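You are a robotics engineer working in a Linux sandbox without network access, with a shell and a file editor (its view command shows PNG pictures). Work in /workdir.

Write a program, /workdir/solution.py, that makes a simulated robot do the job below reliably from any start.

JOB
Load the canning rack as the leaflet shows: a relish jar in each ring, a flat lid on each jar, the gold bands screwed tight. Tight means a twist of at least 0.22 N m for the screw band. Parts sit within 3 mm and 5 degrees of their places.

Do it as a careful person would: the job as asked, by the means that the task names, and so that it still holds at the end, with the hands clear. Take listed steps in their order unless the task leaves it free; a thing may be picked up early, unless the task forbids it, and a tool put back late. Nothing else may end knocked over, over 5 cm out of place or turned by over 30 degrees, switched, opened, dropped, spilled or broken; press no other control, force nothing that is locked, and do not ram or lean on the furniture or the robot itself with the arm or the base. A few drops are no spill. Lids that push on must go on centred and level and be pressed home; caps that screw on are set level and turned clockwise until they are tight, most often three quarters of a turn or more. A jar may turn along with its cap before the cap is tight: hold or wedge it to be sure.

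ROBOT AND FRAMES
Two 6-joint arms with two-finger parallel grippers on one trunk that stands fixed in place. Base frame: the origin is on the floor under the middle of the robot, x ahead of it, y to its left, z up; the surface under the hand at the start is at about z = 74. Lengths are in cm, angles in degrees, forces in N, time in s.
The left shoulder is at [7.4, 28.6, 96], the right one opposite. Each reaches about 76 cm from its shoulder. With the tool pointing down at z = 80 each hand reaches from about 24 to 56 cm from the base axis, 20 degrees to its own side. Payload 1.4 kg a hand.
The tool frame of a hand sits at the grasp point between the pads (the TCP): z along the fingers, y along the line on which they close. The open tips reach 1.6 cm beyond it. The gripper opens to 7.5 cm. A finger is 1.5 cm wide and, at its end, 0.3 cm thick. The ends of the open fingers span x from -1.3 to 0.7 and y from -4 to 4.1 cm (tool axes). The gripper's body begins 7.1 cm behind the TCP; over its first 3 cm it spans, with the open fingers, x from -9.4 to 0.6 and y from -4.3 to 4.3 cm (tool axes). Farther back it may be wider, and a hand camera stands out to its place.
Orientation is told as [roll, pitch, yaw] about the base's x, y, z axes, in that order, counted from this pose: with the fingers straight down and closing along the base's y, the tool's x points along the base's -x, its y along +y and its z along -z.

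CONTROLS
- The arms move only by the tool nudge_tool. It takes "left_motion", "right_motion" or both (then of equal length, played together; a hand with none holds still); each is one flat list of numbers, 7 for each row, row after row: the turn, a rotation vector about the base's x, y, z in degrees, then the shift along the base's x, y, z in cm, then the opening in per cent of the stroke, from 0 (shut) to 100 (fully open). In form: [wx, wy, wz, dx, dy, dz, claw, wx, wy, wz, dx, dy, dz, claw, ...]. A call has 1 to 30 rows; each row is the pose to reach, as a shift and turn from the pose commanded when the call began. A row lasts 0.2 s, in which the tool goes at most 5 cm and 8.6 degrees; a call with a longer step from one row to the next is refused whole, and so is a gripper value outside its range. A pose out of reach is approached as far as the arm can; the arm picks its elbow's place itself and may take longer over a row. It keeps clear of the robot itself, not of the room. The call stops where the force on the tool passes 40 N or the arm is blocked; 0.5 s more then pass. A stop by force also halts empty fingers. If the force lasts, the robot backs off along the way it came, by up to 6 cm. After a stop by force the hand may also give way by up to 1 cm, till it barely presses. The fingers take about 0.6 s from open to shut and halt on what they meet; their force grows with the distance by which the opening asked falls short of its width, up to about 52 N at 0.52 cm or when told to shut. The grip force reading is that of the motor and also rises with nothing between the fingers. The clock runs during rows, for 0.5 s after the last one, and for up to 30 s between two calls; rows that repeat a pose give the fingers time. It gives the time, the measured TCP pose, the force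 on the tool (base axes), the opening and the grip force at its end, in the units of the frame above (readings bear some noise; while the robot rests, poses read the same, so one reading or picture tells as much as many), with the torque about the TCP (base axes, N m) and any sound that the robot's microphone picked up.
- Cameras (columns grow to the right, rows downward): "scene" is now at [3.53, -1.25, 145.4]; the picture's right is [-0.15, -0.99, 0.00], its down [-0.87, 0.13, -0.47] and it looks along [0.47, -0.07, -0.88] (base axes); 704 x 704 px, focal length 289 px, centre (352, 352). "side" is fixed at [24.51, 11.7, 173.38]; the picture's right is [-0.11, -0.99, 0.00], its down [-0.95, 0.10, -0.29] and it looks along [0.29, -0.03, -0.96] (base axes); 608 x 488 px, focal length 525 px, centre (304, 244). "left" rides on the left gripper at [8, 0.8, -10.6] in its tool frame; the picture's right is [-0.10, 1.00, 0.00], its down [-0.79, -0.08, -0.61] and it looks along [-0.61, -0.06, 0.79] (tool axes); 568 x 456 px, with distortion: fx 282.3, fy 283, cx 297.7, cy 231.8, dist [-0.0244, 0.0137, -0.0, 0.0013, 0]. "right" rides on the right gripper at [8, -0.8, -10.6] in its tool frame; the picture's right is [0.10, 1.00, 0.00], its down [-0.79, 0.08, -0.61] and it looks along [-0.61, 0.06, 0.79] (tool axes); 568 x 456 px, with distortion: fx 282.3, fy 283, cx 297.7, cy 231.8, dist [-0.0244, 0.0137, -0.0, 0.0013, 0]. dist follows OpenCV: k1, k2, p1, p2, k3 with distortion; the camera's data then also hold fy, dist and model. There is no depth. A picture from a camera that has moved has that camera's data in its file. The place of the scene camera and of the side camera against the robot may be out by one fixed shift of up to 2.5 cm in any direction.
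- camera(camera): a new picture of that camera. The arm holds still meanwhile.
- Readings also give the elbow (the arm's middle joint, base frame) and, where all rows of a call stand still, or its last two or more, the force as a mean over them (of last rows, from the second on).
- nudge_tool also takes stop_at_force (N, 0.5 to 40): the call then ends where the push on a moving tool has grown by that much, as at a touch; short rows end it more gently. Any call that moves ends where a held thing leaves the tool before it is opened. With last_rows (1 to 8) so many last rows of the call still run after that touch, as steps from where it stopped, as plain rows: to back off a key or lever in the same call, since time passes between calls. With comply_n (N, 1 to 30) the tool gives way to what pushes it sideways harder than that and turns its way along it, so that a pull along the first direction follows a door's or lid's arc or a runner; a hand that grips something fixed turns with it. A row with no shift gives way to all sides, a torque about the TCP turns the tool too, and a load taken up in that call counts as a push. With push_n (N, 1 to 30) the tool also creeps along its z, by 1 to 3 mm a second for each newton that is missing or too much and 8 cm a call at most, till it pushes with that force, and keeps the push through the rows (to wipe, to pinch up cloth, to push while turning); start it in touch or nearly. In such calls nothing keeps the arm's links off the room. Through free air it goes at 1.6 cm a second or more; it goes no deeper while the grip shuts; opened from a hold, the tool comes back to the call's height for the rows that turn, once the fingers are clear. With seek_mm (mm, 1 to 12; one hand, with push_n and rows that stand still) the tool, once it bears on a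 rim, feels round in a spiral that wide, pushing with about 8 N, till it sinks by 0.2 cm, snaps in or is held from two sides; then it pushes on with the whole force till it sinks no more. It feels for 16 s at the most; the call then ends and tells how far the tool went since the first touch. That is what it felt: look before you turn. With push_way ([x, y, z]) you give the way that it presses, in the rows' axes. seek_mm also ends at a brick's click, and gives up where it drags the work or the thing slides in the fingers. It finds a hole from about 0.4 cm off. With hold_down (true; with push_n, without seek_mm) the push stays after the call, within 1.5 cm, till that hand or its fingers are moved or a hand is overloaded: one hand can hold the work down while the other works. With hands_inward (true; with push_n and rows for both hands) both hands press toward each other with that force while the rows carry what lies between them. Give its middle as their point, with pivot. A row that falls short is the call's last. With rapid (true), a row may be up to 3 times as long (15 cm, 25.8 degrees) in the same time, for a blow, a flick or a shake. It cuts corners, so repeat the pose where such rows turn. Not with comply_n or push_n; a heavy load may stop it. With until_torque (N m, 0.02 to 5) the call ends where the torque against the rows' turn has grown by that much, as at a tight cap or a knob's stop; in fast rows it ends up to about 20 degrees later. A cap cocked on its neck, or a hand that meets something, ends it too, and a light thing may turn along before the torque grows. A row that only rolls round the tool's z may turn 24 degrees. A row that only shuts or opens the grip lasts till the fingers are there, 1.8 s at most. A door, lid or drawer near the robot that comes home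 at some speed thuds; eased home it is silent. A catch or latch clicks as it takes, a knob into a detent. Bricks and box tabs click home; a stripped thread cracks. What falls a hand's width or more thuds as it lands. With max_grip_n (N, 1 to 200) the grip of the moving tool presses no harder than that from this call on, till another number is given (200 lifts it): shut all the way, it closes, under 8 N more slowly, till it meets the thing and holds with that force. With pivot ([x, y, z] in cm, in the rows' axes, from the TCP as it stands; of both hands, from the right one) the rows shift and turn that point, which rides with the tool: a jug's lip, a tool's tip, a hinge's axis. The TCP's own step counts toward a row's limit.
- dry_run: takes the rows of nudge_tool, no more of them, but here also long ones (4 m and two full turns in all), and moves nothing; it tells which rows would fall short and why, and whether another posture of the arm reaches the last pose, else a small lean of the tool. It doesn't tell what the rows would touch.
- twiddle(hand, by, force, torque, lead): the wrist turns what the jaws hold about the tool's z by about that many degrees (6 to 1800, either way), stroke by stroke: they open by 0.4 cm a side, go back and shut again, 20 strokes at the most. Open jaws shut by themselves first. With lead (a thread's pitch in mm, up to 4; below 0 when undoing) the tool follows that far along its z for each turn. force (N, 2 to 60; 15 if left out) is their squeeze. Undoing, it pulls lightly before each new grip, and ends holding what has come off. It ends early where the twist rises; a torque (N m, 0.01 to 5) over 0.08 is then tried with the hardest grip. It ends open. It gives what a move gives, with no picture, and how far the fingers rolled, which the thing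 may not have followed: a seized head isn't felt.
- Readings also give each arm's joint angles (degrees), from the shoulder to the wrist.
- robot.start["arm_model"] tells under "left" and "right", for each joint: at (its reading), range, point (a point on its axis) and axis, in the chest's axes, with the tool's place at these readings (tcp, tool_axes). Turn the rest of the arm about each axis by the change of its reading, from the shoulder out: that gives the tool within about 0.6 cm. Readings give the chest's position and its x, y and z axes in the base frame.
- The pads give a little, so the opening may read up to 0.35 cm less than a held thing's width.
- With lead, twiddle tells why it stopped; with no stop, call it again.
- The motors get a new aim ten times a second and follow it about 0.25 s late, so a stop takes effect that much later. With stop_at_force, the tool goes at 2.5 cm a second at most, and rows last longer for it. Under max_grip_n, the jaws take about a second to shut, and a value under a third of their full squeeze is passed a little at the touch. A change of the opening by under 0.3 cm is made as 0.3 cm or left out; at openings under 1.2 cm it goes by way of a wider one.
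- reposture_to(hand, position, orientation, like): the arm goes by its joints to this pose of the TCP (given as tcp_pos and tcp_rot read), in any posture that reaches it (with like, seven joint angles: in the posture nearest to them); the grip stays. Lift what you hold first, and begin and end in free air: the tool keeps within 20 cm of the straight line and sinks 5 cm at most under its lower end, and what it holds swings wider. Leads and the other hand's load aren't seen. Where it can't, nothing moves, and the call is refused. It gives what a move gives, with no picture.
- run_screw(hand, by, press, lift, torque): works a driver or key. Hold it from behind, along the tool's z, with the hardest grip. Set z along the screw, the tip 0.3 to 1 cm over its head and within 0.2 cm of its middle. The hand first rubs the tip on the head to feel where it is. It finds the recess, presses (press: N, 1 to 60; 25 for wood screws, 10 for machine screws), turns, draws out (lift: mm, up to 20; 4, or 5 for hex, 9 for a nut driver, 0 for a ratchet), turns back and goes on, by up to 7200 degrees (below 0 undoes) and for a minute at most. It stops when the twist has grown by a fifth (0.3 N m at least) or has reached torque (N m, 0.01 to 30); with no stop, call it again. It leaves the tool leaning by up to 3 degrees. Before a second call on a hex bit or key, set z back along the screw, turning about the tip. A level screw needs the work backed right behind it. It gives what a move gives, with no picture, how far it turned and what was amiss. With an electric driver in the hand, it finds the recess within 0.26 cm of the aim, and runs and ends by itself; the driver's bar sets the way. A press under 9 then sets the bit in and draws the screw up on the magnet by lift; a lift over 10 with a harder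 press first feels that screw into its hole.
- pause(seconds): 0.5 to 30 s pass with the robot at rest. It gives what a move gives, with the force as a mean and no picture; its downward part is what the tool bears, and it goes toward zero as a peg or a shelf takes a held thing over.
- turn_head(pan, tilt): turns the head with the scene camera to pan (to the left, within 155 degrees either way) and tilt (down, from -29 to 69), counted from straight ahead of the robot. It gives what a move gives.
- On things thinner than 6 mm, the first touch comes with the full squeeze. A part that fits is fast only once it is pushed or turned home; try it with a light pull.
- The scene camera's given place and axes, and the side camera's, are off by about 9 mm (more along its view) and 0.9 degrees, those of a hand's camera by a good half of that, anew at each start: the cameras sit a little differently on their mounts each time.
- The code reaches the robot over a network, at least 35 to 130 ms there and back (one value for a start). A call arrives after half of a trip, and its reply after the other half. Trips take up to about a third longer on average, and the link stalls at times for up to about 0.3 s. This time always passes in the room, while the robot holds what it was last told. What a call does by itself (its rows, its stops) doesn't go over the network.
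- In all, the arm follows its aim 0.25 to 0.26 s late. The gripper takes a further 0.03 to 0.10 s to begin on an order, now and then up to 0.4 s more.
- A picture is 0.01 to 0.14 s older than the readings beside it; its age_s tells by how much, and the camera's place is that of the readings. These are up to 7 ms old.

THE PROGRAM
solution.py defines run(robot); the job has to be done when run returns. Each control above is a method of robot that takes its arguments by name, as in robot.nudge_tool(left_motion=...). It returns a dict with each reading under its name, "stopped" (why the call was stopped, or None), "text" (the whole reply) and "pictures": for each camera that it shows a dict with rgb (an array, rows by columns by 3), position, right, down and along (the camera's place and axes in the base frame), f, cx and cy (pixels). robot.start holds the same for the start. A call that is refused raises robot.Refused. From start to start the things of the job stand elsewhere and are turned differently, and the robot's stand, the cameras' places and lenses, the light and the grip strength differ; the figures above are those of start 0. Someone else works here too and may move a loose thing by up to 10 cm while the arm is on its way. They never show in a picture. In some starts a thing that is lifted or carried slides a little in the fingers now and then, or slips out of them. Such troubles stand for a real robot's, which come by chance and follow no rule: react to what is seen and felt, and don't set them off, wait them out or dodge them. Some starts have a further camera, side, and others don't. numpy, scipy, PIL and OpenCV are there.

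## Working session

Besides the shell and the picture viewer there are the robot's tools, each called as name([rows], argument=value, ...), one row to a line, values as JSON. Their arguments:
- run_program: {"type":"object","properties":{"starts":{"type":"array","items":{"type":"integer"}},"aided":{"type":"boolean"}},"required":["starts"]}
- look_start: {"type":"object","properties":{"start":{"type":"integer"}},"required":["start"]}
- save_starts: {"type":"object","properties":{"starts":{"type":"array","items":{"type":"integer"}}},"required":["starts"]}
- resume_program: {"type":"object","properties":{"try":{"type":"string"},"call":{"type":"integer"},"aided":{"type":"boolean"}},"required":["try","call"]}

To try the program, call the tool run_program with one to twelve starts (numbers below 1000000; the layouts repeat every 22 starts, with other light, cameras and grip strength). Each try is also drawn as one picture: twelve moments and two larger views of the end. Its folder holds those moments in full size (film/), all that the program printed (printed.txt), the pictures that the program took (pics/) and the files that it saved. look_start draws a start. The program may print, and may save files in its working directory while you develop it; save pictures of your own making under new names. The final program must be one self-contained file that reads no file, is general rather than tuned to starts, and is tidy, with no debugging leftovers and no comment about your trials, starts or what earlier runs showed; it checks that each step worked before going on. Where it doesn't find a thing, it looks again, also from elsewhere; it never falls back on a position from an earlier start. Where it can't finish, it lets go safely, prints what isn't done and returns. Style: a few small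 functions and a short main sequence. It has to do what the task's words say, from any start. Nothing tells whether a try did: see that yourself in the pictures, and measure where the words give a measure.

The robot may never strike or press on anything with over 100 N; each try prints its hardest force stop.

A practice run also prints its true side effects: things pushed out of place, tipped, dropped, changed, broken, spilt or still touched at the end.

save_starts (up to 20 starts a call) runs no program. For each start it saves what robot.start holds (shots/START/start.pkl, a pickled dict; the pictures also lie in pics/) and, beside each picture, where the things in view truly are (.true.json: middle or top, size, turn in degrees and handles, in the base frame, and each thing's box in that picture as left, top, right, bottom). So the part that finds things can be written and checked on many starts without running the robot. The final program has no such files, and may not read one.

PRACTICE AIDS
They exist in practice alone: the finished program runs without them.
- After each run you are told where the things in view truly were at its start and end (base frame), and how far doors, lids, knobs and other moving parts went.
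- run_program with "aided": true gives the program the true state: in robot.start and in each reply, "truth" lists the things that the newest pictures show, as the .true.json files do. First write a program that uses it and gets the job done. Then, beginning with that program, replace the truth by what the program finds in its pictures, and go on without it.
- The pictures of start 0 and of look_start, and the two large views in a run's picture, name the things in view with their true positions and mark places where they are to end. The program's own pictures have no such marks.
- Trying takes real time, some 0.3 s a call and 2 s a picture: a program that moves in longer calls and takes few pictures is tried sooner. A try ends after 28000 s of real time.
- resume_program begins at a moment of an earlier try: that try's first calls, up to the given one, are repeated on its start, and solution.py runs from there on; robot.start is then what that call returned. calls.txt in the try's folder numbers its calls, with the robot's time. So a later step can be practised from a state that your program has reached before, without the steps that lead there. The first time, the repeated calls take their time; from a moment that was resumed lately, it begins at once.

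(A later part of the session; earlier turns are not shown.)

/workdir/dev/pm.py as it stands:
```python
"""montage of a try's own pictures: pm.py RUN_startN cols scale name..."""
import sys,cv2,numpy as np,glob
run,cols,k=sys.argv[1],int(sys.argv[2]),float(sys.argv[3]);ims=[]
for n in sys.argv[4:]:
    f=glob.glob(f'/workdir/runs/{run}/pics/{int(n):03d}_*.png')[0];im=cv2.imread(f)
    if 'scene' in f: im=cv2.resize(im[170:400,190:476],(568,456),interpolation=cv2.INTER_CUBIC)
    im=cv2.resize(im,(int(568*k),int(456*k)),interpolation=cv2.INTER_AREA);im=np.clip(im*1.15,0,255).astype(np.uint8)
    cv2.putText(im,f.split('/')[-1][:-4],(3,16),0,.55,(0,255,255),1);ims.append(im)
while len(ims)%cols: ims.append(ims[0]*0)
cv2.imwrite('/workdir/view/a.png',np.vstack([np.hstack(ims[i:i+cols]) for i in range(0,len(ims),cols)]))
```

run_program(starts=[224,246,247,248,249,250,251,252,253,254,255])

```text
start 224: the program ran to its end; ended at 1176 s after 592 calls; force stops 0; side effects: none; picture: runs/058_start224/film.png
truly, at the start (base frame, cm): canning rack middle [37.7, 10.4, 76.6], turned -90.0 degrees; relish jar middle [32.1, 40.4, 77.9], turned -46.0 degrees; flat lid middle [22.9, -9.5, 76.4], turned -90.0 degrees; relish jar middle [35.7, 31.1, 77.9], turned -83.0 degrees; flat lid middle [22.9, -18.1, 76.4], turned -90.0 degrees; relish jar middle [50.3, 32.8, 77.9], turned -65.0 degrees; flat lid middle [31.3, -9.5, 76.4], turned -90.0 degrees; relish jar middle [56.2, 19.6, 77.9], turned 17.0 degrees; flat lid middle [31.3, -18.1, 76.4], turned -90.0 degrees; screw band middle [41.8, -7.7, 74.7], turned -89.0 degrees; screw band middle [55.2, 3.5, 74.7], turned -53.0 degrees; screw band middle [52.4, -6.4, 74.7], turned -158.0 degrees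; screw band middle [65.8, -22.9, 74.7], turned -11.0 degrees; peg board middle [27.1, -13.8, 75.1], turned -90.0 degrees; white pizza box lid flap middle [37.5, -31.9, 74.1], turned to 0.0 degrees (shut 90.0, open 0.0); white pizza box left lid wing middle [27.4, -42.2, 74.1], turned to 0.0 degrees (shut 90.0, open 0.0)
truly, at the end (base frame, cm): canning rack middle [37.7, 10.4, 76.6], turned -90.0 degrees; relish jar middle [32.9, 15.3, 78.7], turned 93.0 degrees; flat lid middle [32.9, 15.2, 82.6], turned -127.0 degrees; relish jar middle [42.6, 15.0, 78.7], turned 9.0 degrees; flat lid middle [32.9, 5.7, 82.6], turned 168.0 degrees; relish jar middle [42.6, 5.7, 78.7], turned 66.0 degrees; flat lid middle [42.5, 5.7, 82.6], turned 170.0 degrees; relish jar middle [32.9, 5.7, 78.7], turned 110.0 degrees; flat lid middle [42.6, 15.0, 82.6], turned 141.0 degrees; screw band middle [42.6, 5.7, 82.2], turned 55.0 degrees; screw band middle [32.9, 5.7, 82.2], turned 87.0 degrees; screw band middle [42.6, 15.0, 82.2], turned -72.0 degrees; screw band middle [32.9, 15.3, 82.2], turned 170.0 degrees; white pizza box left lid wing middle [27.4, -42.2, 74.1], turned to 0.0 degrees (shut 90.0, open 0.0); white pizza box lid flap middle [37.5, -31.9, 74.1], turned to 0.0 degrees (shut 90.0, open 0.0); white pizza box lid middle [37.5, -42.5, 74.1], turned to 0.0 degrees (shut 90.0, open 0.0)
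truly, parts that move: white pizza box lid flap turns from 90 (shut) to 0 (open) degrees: 0 at the start, 0 to 0 on the way, 0 at the end; white pizza box left lid wing turns from 90 (shut) to 0 (open) degrees: 0 at the start, 0 to 0 on the way, 0 at the end; white pizza box lid turns from 90 (shut) to 0 (open) degrees: 0 at the start, 0 to 0 on the way, 0 at the end; white pizza box right lid wing turns from 90 (shut) to 0 (open) degrees: 0 at the start, 0 to 0 on the way, 0 at the end
the jar is not where it was

start 246: the program ran to its end; ended at 1697 s after 826 calls; force stops 0; side effects: none; picture: runs/058_start246/film.png
truly, at the start (base frame, cm): canning rack middle [37.7, 10.4, 76.6], turned -90.0 degrees; relish jar middle [32.1, 40.4, 77.9], turned -46.0 degrees; flat lid middle [22.9, -9.5, 76.4], turned -90.0 degrees; relish jar middle [35.7, 31.0, 77.9], turned -83.0 degrees; flat lid middle [22.9, -18.1, 76.4], turned -90.0 degrees; relish jar middle [50.3, 32.8, 77.9], turned -65.0 degrees; flat lid middle [31.3, -9.5, 76.4], turned -90.0 degrees; relish jar middle [56.2, 19.6, 77.9], turned 17.0 degrees; flat lid middle [31.3, -18.1, 76.4], turned -90.0 degrees; screw band middle [41.7, -7.8, 74.7], turned -89.0 degrees; screw band middle [55.2, 3.5, 74.7], turned -53.0 degrees; screw band middle [52.4, -6.4, 74.7], turned -158.0 degrees; screw band middle [65.8, -22.9, 74.7], turned -11.0 degrees; peg board middle [27.1, -13.8, 75.1], turned -90.0 degrees; white pizza box lid flap middle [37.5, -31.9, 74.1], turned to 0.0 degrees (shut 90.0, open 0.0); white pizza box lid middle [37.5, -42.5, 74.1], turned to 0.0 degrees (shut 90.0, open 0.0)
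truly, at the end (base frame, cm): canning rack middle [37.7, 10.3, 76.6], turned -90.0 degrees; relish jar middle [42.5, 5.7, 78.7], turned 60.0 degrees; flat lid middle [32.8, 5.6, 82.6], turned 165.0 degrees; relish jar middle [32.8, 5.6, 78.7], turned 4.0 degrees; flat lid middle [32.9, 15.2, 82.6], turned 173.0 degrees; relish jar middle [32.9, 15.2, 78.7], turned 16.0 degrees; flat lid middle [42.4, 15.1, 82.6], turned 144.0 degrees; relish jar middle [42.4, 15.1, 78.7], turned 110.0 degrees; flat lid middle [42.4, 5.7, 82.6], turned 164.0 degrees; screw band middle [42.4, 15.1, 82.2], turned 55.0 degrees; screw band middle [32.9, 15.2, 82.2], turned -6.0 degrees; screw band middle [42.5, 5.7, 82.2], turned -24.0 degrees; screw band middle [32.8, 5.6, 82.2], turned 148.0 degrees; white pizza box left lid wing middle [27.4, -42.2, 74.1], turned to 0.0 degrees (shut 90.0, open 0.0); white pizza box lid flap middle [37.5, -31.9, 74.1], turned to 0.0 degrees (shut 90.0, open 0.0); white pizza box lid middle [37.5, -42.5, 74.1], turned to 0.0 degrees (shut 90.0, open 0.0)
truly, parts that move: white pizza box lid flap turns from 90 (shut) to 0 (open) degrees: 0 at the start, 0 to 0 on the way, 0 at the end; white pizza box lid turns from 90 (shut) to 0 (open) degrees: 0 at the start, 0 to 0 on the way, 0 at the end; white pizza box left lid wing turns from 90 (shut) to 0 (open) degrees: 0 at the start, 0 to 0 on the way, 0 at the end; white pizza box right lid wing turns from 90 (shut) to 0 (open) degrees: 0 at the start, 0 to 0 on the way, 0 at the end
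the left arm stopped: stopped in row 6 (left hand): the held thing left the tool; the commanded pose is now the measured one
the lid does not lie on its jar
the lid has slid under the band

start 247: the program ran to its end; ended at 1422 s after 691 calls; force stops 0; side effects: none; picture: runs/058_start247/film.png
truly, at the start (base frame, cm): canning rack middle [55.1, -1.9, 76.6], turned -142.0 degrees; relish jar middle [44.0, 12.4, 77.9], turned -40.0 degrees; flat lid middle [26.8, -7.0, 76.4], turned -137.0 degrees; relish jar middle [66.1, 16.7, 77.9], turned -57.0 degrees; flat lid middle [20.5, -12.9, 76.4], turned -137.0 degrees; relish jar middle [67.7, 29.3, 77.9], turned 27.0 degrees; flat lid middle [32.5, -13.2, 76.4], turned -137.0 degrees; relish jar middle [76.0, 12.0, 77.9], turned 73.0 degrees; flat lid middle [26.2, -19.0, 76.4], turned -137.0 degrees; screw band middle [38.5, -42.3, 74.7], turned 130.0 degrees; screw band middle [34.3, 2.9, 74.7], turned 80.0 degrees; screw band middle [59.1, -36.2, 74.7], turned 106.0 degrees; screw band middle [47.9, -25.3, 74.7], turned 113.0 degrees; white pizza box lid flap middle [21.6, -31.4, 74.1], turned to 0.0 degrees (shut 90.0, open 0.0); peg board middle [26.5, -13.0, 75.1], turned -137.0 degrees; white pizza box right lid wing middle [21.4, -45.8, 74.1], turned to 0.0 degrees (shut 90.0, open 0.0)
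truly, at the end (base frame, cm): canning rack middle [56.1, -1.9, 76.6], turned -142.0 degrees; relish jar middle [62.9, -2.9, 78.7], turned 89.0 degrees; flat lid middle [55.4, -8.6, 82.6], turned -90.0 degrees; relish jar middle [57.1, 4.7, 78.7], turned 116.0 degrees; flat lid middle [49.3, -1.1, 82.6], turned 63.0 degrees; relish jar middle [55.4, -8.6, 78.7], turned 60.0 degrees; flat lid middle [62.9, -2.9, 82.6], turned 33.0 degrees; relish jar middle [49.4, -1.1, 78.7], turned -138.0 degrees; flat lid middle [57.1, 4.7, 82.6], turned 114.0 degrees; screw band middle [57.1, 4.7, 82.2], turned -87.0 degrees; screw band middle [62.9, -2.9, 82.2], turned 141.0 degrees; screw band middle [49.4, -1.1, 82.2], turned -91.0 degrees; screw band middle [55.4, -8.6, 82.2], turned 153.0 degrees; white pizza box lid flap middle [21.6, -31.4, 74.1], turned to 0.0 degrees (shut 90.0, open 0.0); white pizza box right lid wing middle [21.4, -45.8, 74.1], turned to 0.0 degrees (shut 90.0, open 0.0); white pizza box lid middle [14.1, -38.9, 74.1], turned to 0.0 degrees (shut 90.0, open 0.0)
truly, parts that move: white pizza box lid flap turns from 90 (shut) to 0 (open) degrees: 0 at the start, 0 to 0 on the way, 0 at the end; white pizza box right lid wing turns from 90 (shut) to 0 (open) degrees: 0 at the start, 0 to 0 on the way, 0 at the end; white pizza box lid turns from 90 (shut) to 0 (open) degrees: 0 at the start, 0 to 0 on the way, 0 at the end; white pizza box left lid wing turns from 90 (shut) to 0 (open) degrees: 0 at the start, 0 to 0 on the way, 0 at the end
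the left arm stopped: stopped in row 9 (left hand): the held thing left the tool; the commanded pose is now the measured one

start 248: the program ran to its end; ended at 1383 s after 696 calls; force stops 0; side effects: none; picture: runs/058_start248/film.png
truly, at the start (base frame, cm): canning rack middle [47.6, -1.7, 76.6], turned -121.0 degrees; relish jar middle [60.5, 25.1, 77.9], turned -138.0 degrees; flat lid middle [24.7, -10.3, 76.4], turned -137.0 degrees; relish jar middle [69.2, -7.7, 77.9], turned 34.0 degrees; flat lid middle [18.5, -16.2, 76.4], turned -137.0 degrees; relish jar middle [61.2, 13.2, 77.9], turned -50.0 degrees; flat lid middle [30.5, -16.4, 76.4], turned -137.0 degrees; relish jar middle [75.1, 9.0, 77.9], turned 69.0 degrees; flat lid middle [24.2, -22.3, 76.4], turned -137.0 degrees; screw band middle [42.7, -25.7, 74.7], turned -125.0 degrees; screw band middle [28.2, -31.2, 74.7], turned -142.0 degrees; screw band middle [61.3, -15.7, 74.7], turned -48.0 degrees; screw band middle [43.4, -45.6, 74.7], turned -112.0 degrees; peg board middle [24.5, -16.3, 75.1], turned -137.0 degrees; white pizza box lid flap middle [18.1, -35.0, 74.1], turned to 0.0 degrees (shut 90.0, open 0.0); white pizza box lid middle [10.6, -42.5, 74.1], turned to 0.0 degrees (shut 90.0, open 0.0)
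truly, at the end (base frame, cm): canning rack middle [47.6, -1.7, 76.6], turned -121.0 degrees; relish jar middle [49.4, -8.3, 78.7], turned 7.0 degrees; flat lid middle [49.4, -8.3, 82.6], turned 83.0 degrees; relish jar middle [45.8, 4.9, 78.7], turned -100.0 degrees; flat lid middle [41.0, -3.4, 82.6], turned 152.0 degrees; relish jar middle [54.1, -0.1, 78.7], turned 122.0 degrees; flat lid middle [54.0, -0.1, 82.6], turned 130.0 degrees; relish jar middle [41.0, -3.5, 78.7], turned -111.0 degrees; flat lid middle [45.7, 4.9, 82.6], turned -173.0 degrees; screw band middle [54.1, -0.1, 82.2], turned 27.0 degrees; screw band middle [41.0, -3.5, 82.2], turned 136.0 degrees; screw band middle [45.8, 4.9, 82.2], turned 109.0 degrees; screw band middle [49.4, -8.3, 82.2], turned 94.0 degrees; white pizza box lid flap middle [18.1, -35.0, 74.1], turned to 0.0 degrees (shut 90.0, open 0.0); white pizza box lid middle [10.6, -42.5, 74.1], turned to 0.0 degrees (shut 90.0, open 0.0); white pizza box right lid wing middle [17.9, -49.4, 74.1], turned to 0.0 degrees (shut 90.0, open 0.0)
truly, parts that move: white pizza box lid flap turns from 90 (shut) to 0 (open) degrees: 0 at the start, 0 to 0 on the way, 0 at the end; white pizza box lid turns from 90 (shut) to 0 (open) degrees: 0 at the start, 0 to 0 on the way, 0 at the end; white pizza box right lid wing turns from 90 (shut) to 0 (open) degrees: 0 at the start, 0 to 0 on the way, 0 at the end; white pizza box left lid wing turns from 90 (shut) to 0 (open) degrees: 0 at the start, 0 to 0 on the way, 0 at the end
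the jar is not where it should be

start 249: the program ran to its end; ended at 1521 s after 724 calls; force stops 0; side effects: none; picture: runs/058_start249/film.png
truly, at the start (base frame, cm): canning rack middle [38.5, 35.0, 76.6], turned -90.0 degrees; relish jar middle [29.0, 68.9, 77.9], turned 149.0 degrees; flat lid middle [25.0, 16.4, 76.4], turned -98.0 degrees; relish jar middle [50.0, 54.5, 77.9], turned 26.0 degrees; flat lid middle [23.9, 7.9, 76.4], turned -98.0 degrees; relish jar middle [47.7, 66.3, 77.9], turned -29.0 degrees; flat lid middle [33.4, 15.3, 76.4], turned -98.0 degrees; relish jar middle [22.0, 44.0, 77.9], turned 96.0 degrees; flat lid middle [32.2, 6.7, 76.4], turned -98.0 degrees; screw band middle [54.7, 32.9, 74.7], turned 20.0 degrees; screw band middle [45.1, 2.1, 74.7], turned -110.0 degrees; screw band middle [58.9, 1.8, 74.7], turned -75.0 degrees; screw band middle [43.2, 12.9, 74.7], turned 70.0 degrees; peg board middle [28.6, 11.6, 75.1], turned -98.0 degrees; white pizza box lid flap middle [37.5, -6.9, 74.1], turned to 0.0 degrees (shut 90.0, open 0.0); white pizza box left lid wing middle [27.4, -17.2, 74.1], turned to 0.0 degrees (shut 90.0, open 0.0)
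truly, at the end (base frame, cm): canning rack middle [38.7, 35.5, 76.6], turned -93.0 degrees; relish jar middle [33.5, 31.1, 78.7], turned -91.0 degrees; flat lid middle [33.5, 31.1, 82.6], turned -109.0 degrees; relish jar middle [43.9, 40.1, 78.7], turned 154.0 degrees; flat lid middle [34.2, 40.6, 82.6], turned -145.0 degrees; relish jar middle [34.2, 40.7, 78.7], turned 56.0 degrees; flat lid middle [43.2, 30.5, 82.6], turned 126.0 degrees; relish jar middle [43.2, 30.5, 78.7], turned -170.0 degrees; flat lid middle [43.9, 40.1, 82.6], turned 173.0 degrees; screw band middle [34.2, 40.7, 82.2], turned 63.0 degrees; screw band middle [43.2, 30.5, 82.2], turned 28.0 degrees; screw band middle [33.5, 31.1, 82.2], turned 12.0 degrees; screw band middle [43.9, 40.1, 82.2], turned -134.0 degrees; white pizza box left back ear middle [26.5, -28.6, 74.1], turned to 0.0 degrees (shut 90.0, open 0.0); white pizza box left side middle [26.4, -40.2, 74.1], turned to 0.0 degrees (shut 90.0, open 0.0); white pizza box back wall middle [37.5, -28.6, 74.1], turned to -0.0 degrees (shut 90.0, open 0.0)
truly, parts that move: white pizza box lid flap turns from 90 (shut) to 0 (open) degrees: 0 at the start, 0 to 0 on the way, 0 at the end; white pizza box left lid wing turns from 90 (shut) to 0 (open) degrees: 0 at the start, 0 to 0 on the way, 0 at the end; white pizza box left back ear turns from 90 (shut) to 0 (open) degrees: 0 at the start, 0 to 0 on the way, 0 at the end; white pizza box left side turns from 90 (shut) to 0 (open) degrees: 0 at the start, 0 to 0 on the way, 0 at the end; white pizza box back wall turns from 90 (shut) to 0 (open) degrees: -0 at the start, -0 to -0 on the way, -0 at the end; white pizza box lid turns from 90 (shut) to 0 (open) degrees: 0 at the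 start, 0 to 0 on the way, 0 at the end; white pizza box right lid wing turns from 90 (shut) to 0 (open) degrees: 0 at the start, 0 to 0 on the way, 0 at the end

start 250: the program ran to its end; ended at 1441 s after 757 calls; force stops 0; side effects: none; picture: runs/058_start250/film.png
truly, at the start (base frame, cm): canning rack middle [50.1, 5.1, 76.6], turned -136.0 degrees; relish jar middle [54.7, 26.6, 77.9], turned -68.0 degrees; flat lid middle [26.8, 0.4, 76.4], turned -129.0 degrees; relish jar middle [40.7, 18.5, 77.9], turned 144.0 degrees; flat lid middle [21.4, -6.2, 76.4], turned -129.0 degrees; relish jar middle [65.4, 21.8, 77.9], turned -50.0 degrees; flat lid middle [33.3, -4.9, 76.4], turned -129.0 degrees; relish jar middle [76.1, 24.9, 77.9], turned 40.0 degrees; flat lid middle [27.9, -11.6, 76.4], turned -129.0 degrees; screw band middle [38.4, -22.8, 74.7], turned -48.0 degrees; screw band middle [59.3, -9.5, 74.7], turned -12.0 degrees; screw band middle [34.1, -34.0, 74.7], turned -119.0 degrees; screw band middle [46.7, -16.2, 74.7], turned 20.0 degrees; white pizza box lid flap middle [21.6, -24.4, 74.1], turned to 0.0 degrees (shut 90.0, open 0.0); peg board middle [27.3, -5.6, 75.1], turned -129.0 degrees; white pizza box right lid wing middle [21.5, -38.8, 74.1], turned to 0.0 degrees (shut 90.0, open 0.0)
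truly, at the end (base frame, cm): canning rack middle [50.4, 5.4, 76.6], turned -135.0 degrees; relish jar middle [57.3, 5.4, 78.7], turned 91.0 degrees; flat lid middle [50.4, -1.4, 82.6], turned 48.0 degrees; relish jar middle [50.4, -1.5, 78.7], turned -50.0 degrees; flat lid middle [43.5, 5.4, 82.6], turned 78.0 degrees; relish jar middle [50.4, 12.2, 78.7], turned 119.0 degrees; flat lid middle [57.4, 5.3, 82.6], turned 127.0 degrees; relish jar middle [43.5, 5.4, 78.7], turned -164.0 degrees; flat lid middle [50.4, 12.2, 82.6], turned 153.0 degrees; screw band middle [50.4, -1.5, 82.2], turned 87.0 degrees; screw band middle [50.4, 12.2, 82.2], turned 118.0 degrees; screw band middle [43.5, 5.4, 82.2], turned 100.0 degrees; screw band middle [57.3, 5.4, 82.2], turned 176.0 degrees; white pizza box right lid wing middle [21.5, -38.8, 74.1], turned to 0.0 degrees (shut 90.0, open 0.0); white pizza box lid flap middle [21.6, -24.4, 74.1], turned to 0.0 degrees (shut 90.0, open 0.0); white pizza box lid middle [14.1, -31.9, 74.1], turned to 0.0 degrees (shut 90.0, open 0.0)
truly, parts that move: white pizza box lid flap turns from 90 (shut) to 0 (open) degrees: 0 at the start, 0 to 0 on the way, 0 at the end; white pizza box right lid wing turns from 90 (shut) to 0 (open) degrees: 0 at the start, 0 to 0 on the way, 0 at the end; white pizza box lid turns from 90 (shut) to 0 (open) degrees: 0 at the start, 0 to 0 on the way, 0 at the end; white pizza box left lid wing turns from 90 (shut) to 0 (open) degrees: 0 at the start, 0 to 0 on the way, 0 at the end
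something holds the right hand back

start 251: the program ran to its end; ended at 1199 s after 593 calls; force stops 0; side effects: none; picture: runs/058_start251/film.png
truly, at the start (base frame, cm): canning rack middle [43.0, 3.7, 76.6], turned -87.0 degrees; relish jar middle [31.5, 33.2, 77.9], turned -153.0 degrees; flat lid middle [31.1, -15.6, 76.4], turned -98.0 degrees; relish jar middle [42.3, 37.7, 77.9], turned 1.0 degrees; flat lid middle [29.9, -24.1, 76.4], turned -98.0 degrees; relish jar middle [57.2, 25.8, 77.9], turned 135.0 degrees; flat lid middle [39.4, -16.8, 76.4], turned -98.0 degrees; relish jar middle [53.1, 36.1, 77.9], turned 77.0 degrees; flat lid middle [38.2, -25.3, 76.4], turned -98.0 degrees; screw band middle [59.7, 8.7, 74.7], turned 84.0 degrees; screw band middle [54.9, -18.5, 74.7], turned -97.0 degrees; screw band middle [63.7, -19.4, 74.7], turned 65.0 degrees; screw band middle [66.6, -30.7, 74.7], turned -153.0 degrees; white pizza box left lid wing middle [32.4, -47.2, 74.1], turned to 0.0 degrees (shut 90.0, open 0.0); white pizza box left back ear middle [31.5, -58.6, 74.1], turned to 0.0 degrees (shut 90.0, open 0.0); white pizza box lid middle [42.5, -47.5, 74.1], turned to 0.0 degrees (shut 90.0, open 0.0)
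truly, at the end (base frame, cm): canning rack middle [43.0, 3.7, 76.6], turned -87.0 degrees; relish jar middle [38.4, -1.4, 78.7], turned -37.0 degrees; flat lid middle [47.5, 8.9, 82.6], turned -139.0 degrees; relish jar middle [47.5, 8.9, 78.7], turned 114.0 degrees; flat lid middle [37.9, 8.0, 82.6], turned -111.0 degrees; relish jar middle [48.2, -0.8, 78.7], turned -123.0 degrees; flat lid middle [48.1, -0.8, 82.6], turned 92.0 degrees; relish jar middle [37.9, 8.1, 78.7], turned 125.0 degrees; flat lid middle [38.4, -1.3, 82.6], turned -172.0 degrees; screw band middle [38.4, -1.4, 82.2], turned -124.0 degrees; screw band middle [48.2, -0.8, 82.2], turned 11.0 degrees; screw band middle [47.5, 8.9, 82.2], turned -103.0 degrees; screw band middle [37.9, 8.1, 82.2], turned 46.0 degrees; peg board middle [34.6, -20.5, 75.1], turned -98.0 degrees; white pizza box left lid wing middle [32.4, -47.2, 74.1], turned to 0.0 degrees (shut 90.0, open 0.0); white pizza box lid flap middle [42.5, -36.9, 74.1], turned to 0.0 degrees (shut 90.0, open 0.0)
truly, parts that move: white pizza box left lid wing turns from 90 (shut) to 0 (open) degrees: 0 at the start, 0 to 0 on the way, 0 at the end; white pizza box left back ear turns from 90 (shut) to 0 (open) degrees: 0 at the start, 0 to 0 on the way, 0 at the end; white pizza box lid turns from 90 (shut) to 0 (open) degrees: 0 at the start, 0 to 0 on the way, 0 at the end; white pizza box lid flap turns from 90 (shut) to 0 (open) degrees: 0 at the start, 0 to 0 on the way, 0 at the end; white pizza box right lid wing turns from 90 (shut) to 0 (open) degrees: 0 at the start, 0 to 0 on the way, 0 at the end

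start 252: the program ran to its end; ended at 2108 s after 761 calls; force stops 0; side effects: none; picture: runs/058_start252/film.png
truly, at the start (base frame, cm): canning rack middle [54.2, 3.5, 76.6], turned -144.0 degrees; relish jar middle [59.6, 31.1, 77.9], turned 160.0 degrees; flat lid middle [29.1, 0.0, 76.4], turned -143.0 degrees; relish jar middle [69.1, 26.8, 77.9], turned 153.0 degrees; flat lid middle [22.3, -5.2, 76.4], turned -143.0 degrees; relish jar middle [75.6, 14.1, 77.9], turned -43.0 degrees; flat lid middle [34.2, -6.7, 76.4], turned -143.0 degrees; relish jar middle [79.6, 23.7, 77.9], turned 77.0 degrees; flat lid middle [27.4, -11.9, 76.4], turned -143.0 degrees; screw band middle [37.3, 14.6, 74.7], turned -32.0 degrees; screw band middle [40.4, -15.0, 74.7], turned 121.0 degrees; screw band middle [49.8, -19.7, 74.7], turned -132.0 degrees; screw band middle [33.2, -20.9, 74.7], turned 59.0 degrees; peg board middle [28.2, -5.9, 75.1], turned -143.0 degrees; white pizza box lid flap middle [21.6, -24.4, 74.1], turned to 0.0 degrees (shut 90.0, open 0.0); white pizza box lid middle [14.1, -31.9, 74.1], turned to 0.0 degrees (shut 90.0, open 0.0)
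truly, at the end (base frame, cm): canning rack middle [54.2, 3.5, 76.6], turned -144.0 degrees; relish jar middle [59.6, 31.1, 77.9], turned 160.0 degrees; flat lid middle [29.1, 0.0, 76.4], turned -143.0 degrees; relish jar middle [69.1, 26.8, 77.9], turned 153.0 degrees; flat lid middle [22.3, -5.2, 76.4], turned -143.0 degrees; relish jar middle [75.6, 14.1, 77.9], turned -43.0 degrees; flat lid middle [34.2, -6.7, 76.4], turned -143.0 degrees; relish jar middle [79.6, 23.7, 77.9], turned 77.0 degrees; flat lid middle [27.4, -11.9, 76.4], turned -143.0 degrees; screw band middle [37.3, 14.6, 74.7], turned -32.0 degrees; screw band middle [40.4, -15.0, 74.7], turned 121.0 degrees; screw band middle [49.8, -19.7, 74.7], turned -132.0 degrees; screw band middle [33.2, -20.9, 74.7], turned 59.0 degrees; white pizza box right lid wing middle [21.5, -38.8, 74.1], turned to 0.0 degrees (shut 90.0, open 0.0); white pizza box lid flap middle [21.6, -24.4, 74.1], turned to 0.0 degrees (shut 90.0, open 0.0); white pizza box lid middle [14.1, -31.9, 74.1], turned to 0.0 degrees (shut 90.0, open 0.0)
truly, parts that move: white pizza box lid flap turns from 90 (shut) to 0 (open) degrees: 0 at the start, 0 to 0 on the way, 0 at the end; white pizza box lid turns from 90 (shut) to 0 (open) degrees: 0 at the start, 0 to 0 on the way, 0 at the end; white pizza box right lid wing turns from 90 (shut) to 0 (open) degrees: 0 at the start, 0 to 0 on the way, 0 at the end
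the jar is not where it was
the jar is not where it was
the jar is not where it was
the jar is not where it was
the jar is not where it was
the jar is not where it was
the jar is not where it was
the jar is not where it was
the jar is not where it was
the jar is not where it was
the jar is not where it was
the jar is not where it was
the jar is not where it was
the jar is not where it was
the jar is not where it was
the jar is not where it was
the jar is not where it was
the jar is not where it was
the jar is not where it was
the jar is not where it was
not done in ring 1: jar, lid, band, tightening, last check
not done in ring 2: jar, lid, band, tightening, last check
not done in ring 3: jar, lid, band, tightening, last check
not done in ring 4: jar, lid, band, tightening, last check

start 253: the program ran to its end; ended at 1472 s after 728 calls; force stops 0; side effects: none; picture: runs/058_start253/film.png
truly, at the start (base frame, cm): canning rack middle [50.5, -0.2, 76.6], turned -129.0 degrees; relish jar middle [58.3, 22.0, 77.9], turned -29.0 degrees; flat lid middle [25.3, -9.7, 76.4], turned -130.0 degrees; relish jar middle [66.5, 30.1, 77.9], turned -27.0 degrees; flat lid middle [19.8, -16.3, 76.4], turned -130.0 degrees; relish jar middle [73.5, 4.1, 77.9], turned 15.0 degrees; flat lid middle [31.8, -15.1, 76.4], turned -130.0 degrees; relish jar middle [69.0, 17.7, 77.9], turned 118.0 degrees; flat lid middle [26.3, -21.7, 76.4], turned -130.0 degrees; screw band middle [47.3, -25.9, 74.7], turned -48.0 degrees; screw band middle [40.4, -20.7, 74.7], turned -119.0 degrees; screw band middle [52.0, -40.6, 74.7], turned 105.0 degrees; screw band middle [36.0, -38.7, 74.7], turned -5.0 degrees; peg board middle [25.8, -15.7, 75.1], turned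 -130.0 degrees; white pizza box lid flap middle [21.6, -31.4, 74.1], turned to 0.0 degrees (shut 90.0, open 0.0); white pizza box lid middle [14.1, -38.9, 74.1], turned to 0.0 degrees (shut 90.0, open 0.0)
truly, at the end (base frame, cm): canning rack middle [51.7, 0.7, 76.6], turned -130.0 degrees; relish jar middle [58.4, 1.2, 78.7], turned 161.0 degrees; flat lid middle [52.4, -6.0, 82.6], turned -1.0 degrees; relish jar middle [51.1, 7.5, 78.7], turned 25.0 degrees; flat lid middle [45.0, 0.1, 82.6], turned 86.0 degrees; relish jar middle [45.0, 0.1, 78.7], turned 176.0 degrees; flat lid middle [58.4, 1.2, 82.6], turned 141.0 degrees; relish jar middle [52.5, -6.0, 78.7], turned -135.0 degrees; flat lid middle [51.1, 7.5, 82.6], turned 109.0 degrees; screw band middle [52.5, -6.0, 82.2], turned 50.0 degrees; screw band middle [58.4, 1.2, 82.2], turned 50.0 degrees; screw band middle [51.1, 7.5, 82.2], turned -141.0 degrees; screw band middle [45.0, 0.1, 82.2], turned 161.0 degrees; white pizza box lid flap middle [21.6, -31.4, 74.1], turned to 0.0 degrees (shut 90.0, open 0.0); white pizza box lid middle [14.1, -38.9, 74.1], turned to 0.0 degrees (shut 90.0, open 0.0); white pizza box right lid wing middle [21.4, -45.8, 74.1], turned to 0.0 degrees (shut 90.0, open 0.0)
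truly, parts that move: white pizza box lid flap turns from 90 (shut) to 0 (open) degrees: 0 at the start, 0 to 0 on the way, 0 at the end; white pizza box lid turns from 90 (shut) to 0 (open) degrees: 0 at the start, 0 to 0 on the way, 0 at the end; white pizza box right lid wing turns from 90 (shut) to 0 (open) degrees: 0 at the start, 0 to 0 on the way, 0 at the end; white pizza box left lid wing turns from 90 (shut) to 0 (open) degrees: 0 at the start, 0 to 0 on the way, 0 at the end

start 254: the program ran to its end; ended at 1256 s after 632 calls; force stops 0; side effects: none; picture: runs/058_start254/film.png
truly, at the start (base frame, cm): canning rack middle [44.3, 4.9, 76.6], turned 58.0 degrees; relish jar middle [61.5, 34.8, 77.9], turned 116.0 degrees; flat lid middle [25.9, -3.5, 76.4], turned -135.0 degrees; relish jar middle [53.8, 30.8, 77.9], turned -46.0 degrees; flat lid middle [19.8, -9.6, 76.4], turned -135.0 degrees; relish jar middle [58.9, 21.1, 77.9], turned -83.0 degrees; flat lid middle [31.8, -9.5, 76.4], turned -135.0 degrees; relish jar middle [80.3, 13.3, 77.9], turned -71.0 degrees; flat lid middle [25.7, -15.6, 76.4], turned -135.0 degrees; screw band middle [39.4, -16.6, 74.7], turned -137.0 degrees; screw band middle [30.6, -27.5, 74.7], turned -80.0 degrees; screw band middle [52.2, -21.6, 74.7], turned -44.0 degrees; screw band middle [56.3, -32.7, 74.7], turned -115.0 degrees; peg board middle [25.8, -9.6, 75.1], turned -135.0 degrees; white pizza box lid flap middle [18.1, -27.9, 74.1], turned to 0.0 degrees (shut 90.0, open 0.0); white pizza box lid middle [10.6, -35.4, 74.1], turned to 0.0 degrees (shut 90.0, open 0.0)
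truly, at the end (base frame, cm): canning rack middle [43.9, 4.5, 76.6], turned 68.0 degrees; relish jar middle [37.7, 2.0, 78.7], turned -141.0 degrees; flat lid middle [41.2, 10.9, 82.6], turned 152.0 degrees; relish jar middle [46.6, -1.7, 78.7], turned 34.0 degrees; flat lid middle [37.7, 2.0, 82.6], turned 114.0 degrees; relish jar middle [50.3, 7.1, 78.7], turned 19.0 degrees; flat lid middle [46.6, -1.6, 82.6], turned 33.0 degrees; relish jar middle [41.2, 10.9, 78.7], turned 56.0 degrees; flat lid middle [50.3, 7.1, 82.6], turned 65.0 degrees; screw band middle [50.3, 7.1, 82.2], turned -27.0 degrees; screw band middle [37.7, 2.0, 82.2], turned 77.0 degrees; screw band middle [46.6, -1.7, 82.2], turned 83.0 degrees; screw band middle [41.2, 10.9, 82.2], turned 28.0 degrees; white pizza box lid flap middle [18.1, -27.9, 74.1], turned to 0.0 degrees (shut 90.0, open 0.0); white pizza box right lid wing middle [17.9, -42.3, 74.1], turned to 0.0 degrees (shut 90.0, open 0.0); white pizza box lid middle [10.6, -35.4, 74.1], turned to 0.0 degrees (shut 90.0, open 0.0)
truly, parts that move: white pizza box lid flap turns from 90 (shut) to 0 (open) degrees: 0 at the start, 0 to 0 on the way, 0 at the end; white pizza box lid turns from 90 (shut) to 0 (open) degrees: 0 at the start, 0 to 0 on the way, 0 at the end; white pizza box right lid wing turns from 90 (shut) to 0 (open) degrees: 0 at the start, 0 to 0 on the way, 0 at the end; white pizza box left lid wing turns from 90 (shut) to 0 (open) degrees: 0 at the start, 0 to 0 on the way, 0 at the end

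start 255: the program ran to its end; ended at 1100 s after 540 calls; force stops 0; side effects: none; picture: runs/058_start255/film.png
truly, at the start (base frame, cm): canning rack middle [37.3, 7.5, 76.6], turned -3.0 degrees; relish jar middle [33.6, 42.1, 77.9], turned -47.0 degrees; flat lid middle [25.0, -11.2, 76.4], turned -97.0 degrees; relish jar middle [35.4, 26.9, 77.9], turned 15.0 degrees; flat lid middle [23.9, -19.7, 76.4], turned -97.0 degrees; relish jar middle [44.4, 25.9, 77.9], turned -9.0 degrees; flat lid middle [33.3, -12.2, 76.4], turned -97.0 degrees; relish jar middle [53.5, 30.3, 77.9], turned -89.0 degrees; flat lid middle [32.2, -20.7, 76.4], turned -97.0 degrees; screw band middle [46.7, -10.7, 74.7], turned -89.0 degrees; screw band middle [56.9, -3.9, 74.7], turned -152.0 degrees; screw band middle [62.7, -19.0, 74.7], turned 149.0 degrees; screw band middle [48.9, -21.2, 74.7], turned 138.0 degrees; peg board middle [28.6, -16.0, 75.1], turned -97.0 degrees; white pizza box lid flap middle [37.5, -31.9, 74.1], turned to 0.0 degrees (shut 90.0, open 0.0); white pizza box lid middle [37.5, -42.5, 74.1], turned to 0.0 degrees (shut 90.0, open 0.0)
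truly, at the end (base frame, cm): canning rack middle [37.3, 7.5, 76.6], turned -3.0 degrees; relish jar middle [32.5, 12.4, 78.7], turned -87.0 degrees; flat lid middle [42.2, 12.1, 82.6], turned 142.0 degrees; relish jar middle [32.3, 3.0, 78.7], turned 68.0 degrees; flat lid middle [32.5, 12.4, 82.6], turned 110.0 degrees; relish jar middle [42.2, 12.2, 78.7], turned 102.0 degrees; flat lid middle [42.0, 2.7, 82.6], turned 147.0 degrees; relish jar middle [41.9, 2.6, 78.7], turned 46.0 degrees; flat lid middle [32.3, 3.0, 82.6], turned 99.0 degrees; screw band middle [42.2, 12.2, 82.2], turned 32.0 degrees; screw band middle [32.3, 3.0, 82.2], turned -26.0 degrees; screw band middle [32.5, 12.4, 82.2], turned -113.0 degrees; screw band middle [41.9, 2.6, 82.2], turned -50.0 degrees; white pizza box left lid wing middle [27.4, -42.2, 74.1], turned to 0.0 degrees (shut 90.0, open 0.0); white pizza box lid flap middle [37.5, -31.9, 74.1], turned to 0.0 degrees (shut 90.0, open 0.0); white pizza box lid middle [37.5, -42.5, 74.1], turned to 0.0 degrees (shut 90.0, open 0.0)
truly, parts that move: white pizza box lid flap turns from 90 (shut) to 0 (open) degrees: 0 at the start, 0 to 0 on the way, 0 at the end; white pizza box lid turns from 90 (shut) to 0 (open) degrees: 0 at the start, 0 to 0 on the way, 0 at the end; white pizza box left lid wing turns from 90 (shut) to 0 (open) degrees: 0 at the start, 0 to 0 on the way, 0 at the end; white pizza box right lid wing turns from 90 (shut) to 0 (open) degrees: 0 at the start, 0 to 0 on the way, 0 at the end
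```

```bash
cd /workdir; cmp <(cat dev/src058/*.py) solution.py && echo same; ls runs | tail -15; cat runs/058_start252/printed.txt | head -60; cat runs/058_start252/calls.txt | head -80
```

```text
same
057_start230
057_start231
057_start244
057_start245
058_start224
058_start246
058_start247
058_start248
058_start249
058_start250
058_start251
058_start252
058_start253
058_start254
058_start255
the jar is not where it was
the jar is not where it was
the jar is not where it was
the jar is not where it was
the jar is not where it was
the jar is not where it was
the jar is not where it was
the jar is not where it was
the jar is not where it was
the jar is not where it was
the jar is not where it was
the jar is not where it was
the jar is not where it was
the jar is not where it was
the jar is not where it was
the jar is not where it was
the jar is not where it was
the jar is not where it was
the jar is not where it was
the jar is not where it was
not done in ring 1: jar, lid, band, tightening, last check
not done in ring 2: jar, lid, band, tightening, last check
not done in ring 3: jar, lid, band, tightening, last check
not done in ring 4: jar, lid, band, tightening, last check
1 2.2 s nudge_tool
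2 4.6 s nudge_tool
3 5.6 s turn_head
4 5.7 s camera
5 10.8 s nudge_tool
6 10.8 s camera
7 13.9 s nudge_tool
8 13.9 s camera
9 16.8 s nudge_tool
10 16.8 s camera
11 20.1 s nudge_tool
12 20.1 s camera
13 22.8 s nudge_tool
14 22.8 s camera
15 27.3 s nudge_tool
16 31.6 s nudge_tool
17 31.7 s camera
18 35.0 s nudge_tool
19 35.0 s camera
20 37.7 s nudge_tool
21 37.7 s camera
22 41.0 s nudge_tool
23 41.0 s camera
24 43.8 s nudge_tool
25 43.8 s camera
26 48.3 s nudge_tool
27 49.9 s turn_head
28 50.0 s camera
29 50.6 s camera
30 60.4 s nudge_tool
31 64.5 s nudge_tool
32 64.6 s camera
33 69.1 s nudge_tool
34 69.2 s camera
35 71.4 s nudge_tool
36 72.3 s nudge_tool
37 73.3 s nudge_tool
38 74.5 s nudge_tool
39 78.3 s nudge_tool
40 82.5 s nudge_tool
41 82.5 s camera
42 86.5 s nudge_tool
43 86.5 s camera
44 96.0 s nudge_tool
45 96.1 s camera
46 104.7 s nudge_tool
47 108.5 s nudge_tool
48 108.5 s camera
49 117.7 s nudge_tool
50 121.8 s nudge_tool
51 121.9 s camera
52 126.1 s nudge_tool
53 126.1 s camera
54 130.8 s nudge_tool
55 130.8 s camera
56 133.8 s nudge_tool
57 136.1 s nudge_tool
58 136.1 s camera
59 137.2 s nudge_tool
60 139.2 s nudge_tool
61 139.3 s camera
62 151.4 s nudge_tool
63 153.9 s nudge_tool
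64 153.9 s camera
65 155.0 s nudge_tool
66 157.4 s nudge_tool
67 157.5 s camera
68 171.4 s nudge_tool
69 173.7 s nudge_tool
70 173.7 s camera
71 178.6 s nudge_tool
72 178.6 s camera
73 180.8 s nudge_tool
74 181.7 s nudge_tool
75 182.7 s nudge_tool
76 183.8 s nudge_tool
77 187.5 s nudge_tool
78 191.6 s nudge_tool
79 191.6 s camera
80 195.5 s nudge_tool
```

```bash
cd /workdir; ls runs/058_start252 runs/058_start252/pics | head -80; grep -n "not where it was" -B45 -A12 solution.py | sed -n 1,140p
```

```text
runs/058_start252:
calls.txt
film
film.png
pics
printed.txt
solution.py

runs/058_start252/pics:
000_left.json
000_left.png
000_right.json
000_right.png
000_scene.json
000_scene.png
000_side.json
000_side.png
005_scene.json
005_scene.png
008_left.json
008_left.png
010_left.json
010_left.png
013_left.json
013_left.png
015_left.json
015_left.png
018_left.json
018_left.png
022_right.json
022_right.png
024_right.json
024_right.png
027_right.json
027_right.png
029_right.json
029_right.png
032_right.json
032_right.png
036_scene.json
036_scene.png
037_scene.json
037_scene.png
041_left.json
041_left.png
044_left.json
044_left.png
053_left.json
053_left.png
055_scene.json
055_scene.png
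058_scene.json
058_scene.png
062_scene.json
062_scene.png
066_left.json
066_left.png
069_left.json
069_left.png
071_left.json
071_left.png
075_left.json
075_left.png
078_left.json
078_left.png
082_left.json
082_left.png
085_left.json
085_left.png
089_left.json
089_left.png
091_left.json
091_left.png
100_left.json
100_left.png
102_scene.json
102_scene.png
104_scene.json
104_scene.png
108_scene.json
1181-    return foot + UP * SEAT[kind] if score > 0.33 else guess
1182-
1183-
1184-# ---------------------------------------------------------------- picking up and putting down
1185-
1186-def stand_off(plan, foot):
1187-    axes = aim(plan.heading, plan.pitch)
1188-    return hand_at(foot, plan.grip, axes) - axes[:, 2] * STAND_OFF, axes
1189-
1190-
1191-def approach(plan, foot):
1192-    """From standing off, moves the open jaws round a part."""
1193-    axes = aim(plan.heading, plan.pitch)
1194-    plan.arm.follow([stand_off(plan, foot), (hand_at(foot, plan.grip, axes), axes)], speed=4, rest=2)
1195-    plan.arm.settle()
1196-
1197-
1198-def grasp(plan, foot):
1199-    approach(plan, foot)
1200-    shut(plan.arm, plan.grip)
1201-
1202-
1203-def shut(arm, grip):
1204-    arm.jaws(0, grip.force)
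1205-    if abs(arm.width - grip.width) > 0.4:
1206-        raise Trouble(f"the {arm.name} hand has no proper hold (width {arm.width} cm)")
1207-
1208-
1209-def let_go(arm, claw):
1210-    arm.jaws(claw)
1211-    arm.load = None
1212-    arm.move(arm.goal[0] - arm.goal[1][:, 2] * STAND_OFF, speed=6, rest=3)
1213-
1214-
1215-def find_again(bench, kind, foot, plan):
1216-    """Looks at a loose part from close by, if need be from two sides; returns where it stands now."""
1217-    arm = plan.arm
1218-    arm.jaws(plan.grip.claw)
1219-    for heading in (plan.heading, arm.bearing(foot) - np.copysign(50, plan.heading - arm.bearing(foot))):
1220-        found = note_parts(look_down(arm, bench, foot, heading), bench, grid(foot, 16, 0.3))[kind]
1221-        for other in found:
1222-            if span(other, foot) < 4.5:
1223-                return other
1224-    bench.loose[kind] = [other for other in bench.loose[kind] if other is not foot]
1225-    bench.ghosts.append(foot)
1226:    raise Trouble(f"the {kind} is not where it was")
1227-
1228-
1229-def pick_up(bench, kind, foot, plan):
1230-    arm = plan.arm
1231-    with attempt(bench, foot, plan):
1232-        travel(arm, bench, *stand_off(plan, foot), rest=2)
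1233-        arm.settle(0.25)
1234-        view = arm.look()
1235-        foot = foot if hidden(view.point, foot) else refit(view, kind, foot, 1.5)
1236-        approach(plan, foot)
1237-        if np.linalg.norm(arm.pose[0] - arm.goal[0]) > 0.55:
1238-            raise Trouble(f"the {arm.name} hand does not get round the {kind}")
```

```bash
cd /workdir; python3 dev/pm.py 058_start252 3 0.9 28 29 32 34 41 43 2>&1 | tail -3
```

```text
    f=glob.glob(f'/workdir/runs/{run}/pics/{int(n):03d}_*.png')[0];im=cv2.imread(f)
      ~~~~~~~~~~~~~~~~~~~~~~~~~~~~~~~~~~~~~~~~~~~~~~~~~~~~~~~~~^^^
IndexError: list index out of range
```

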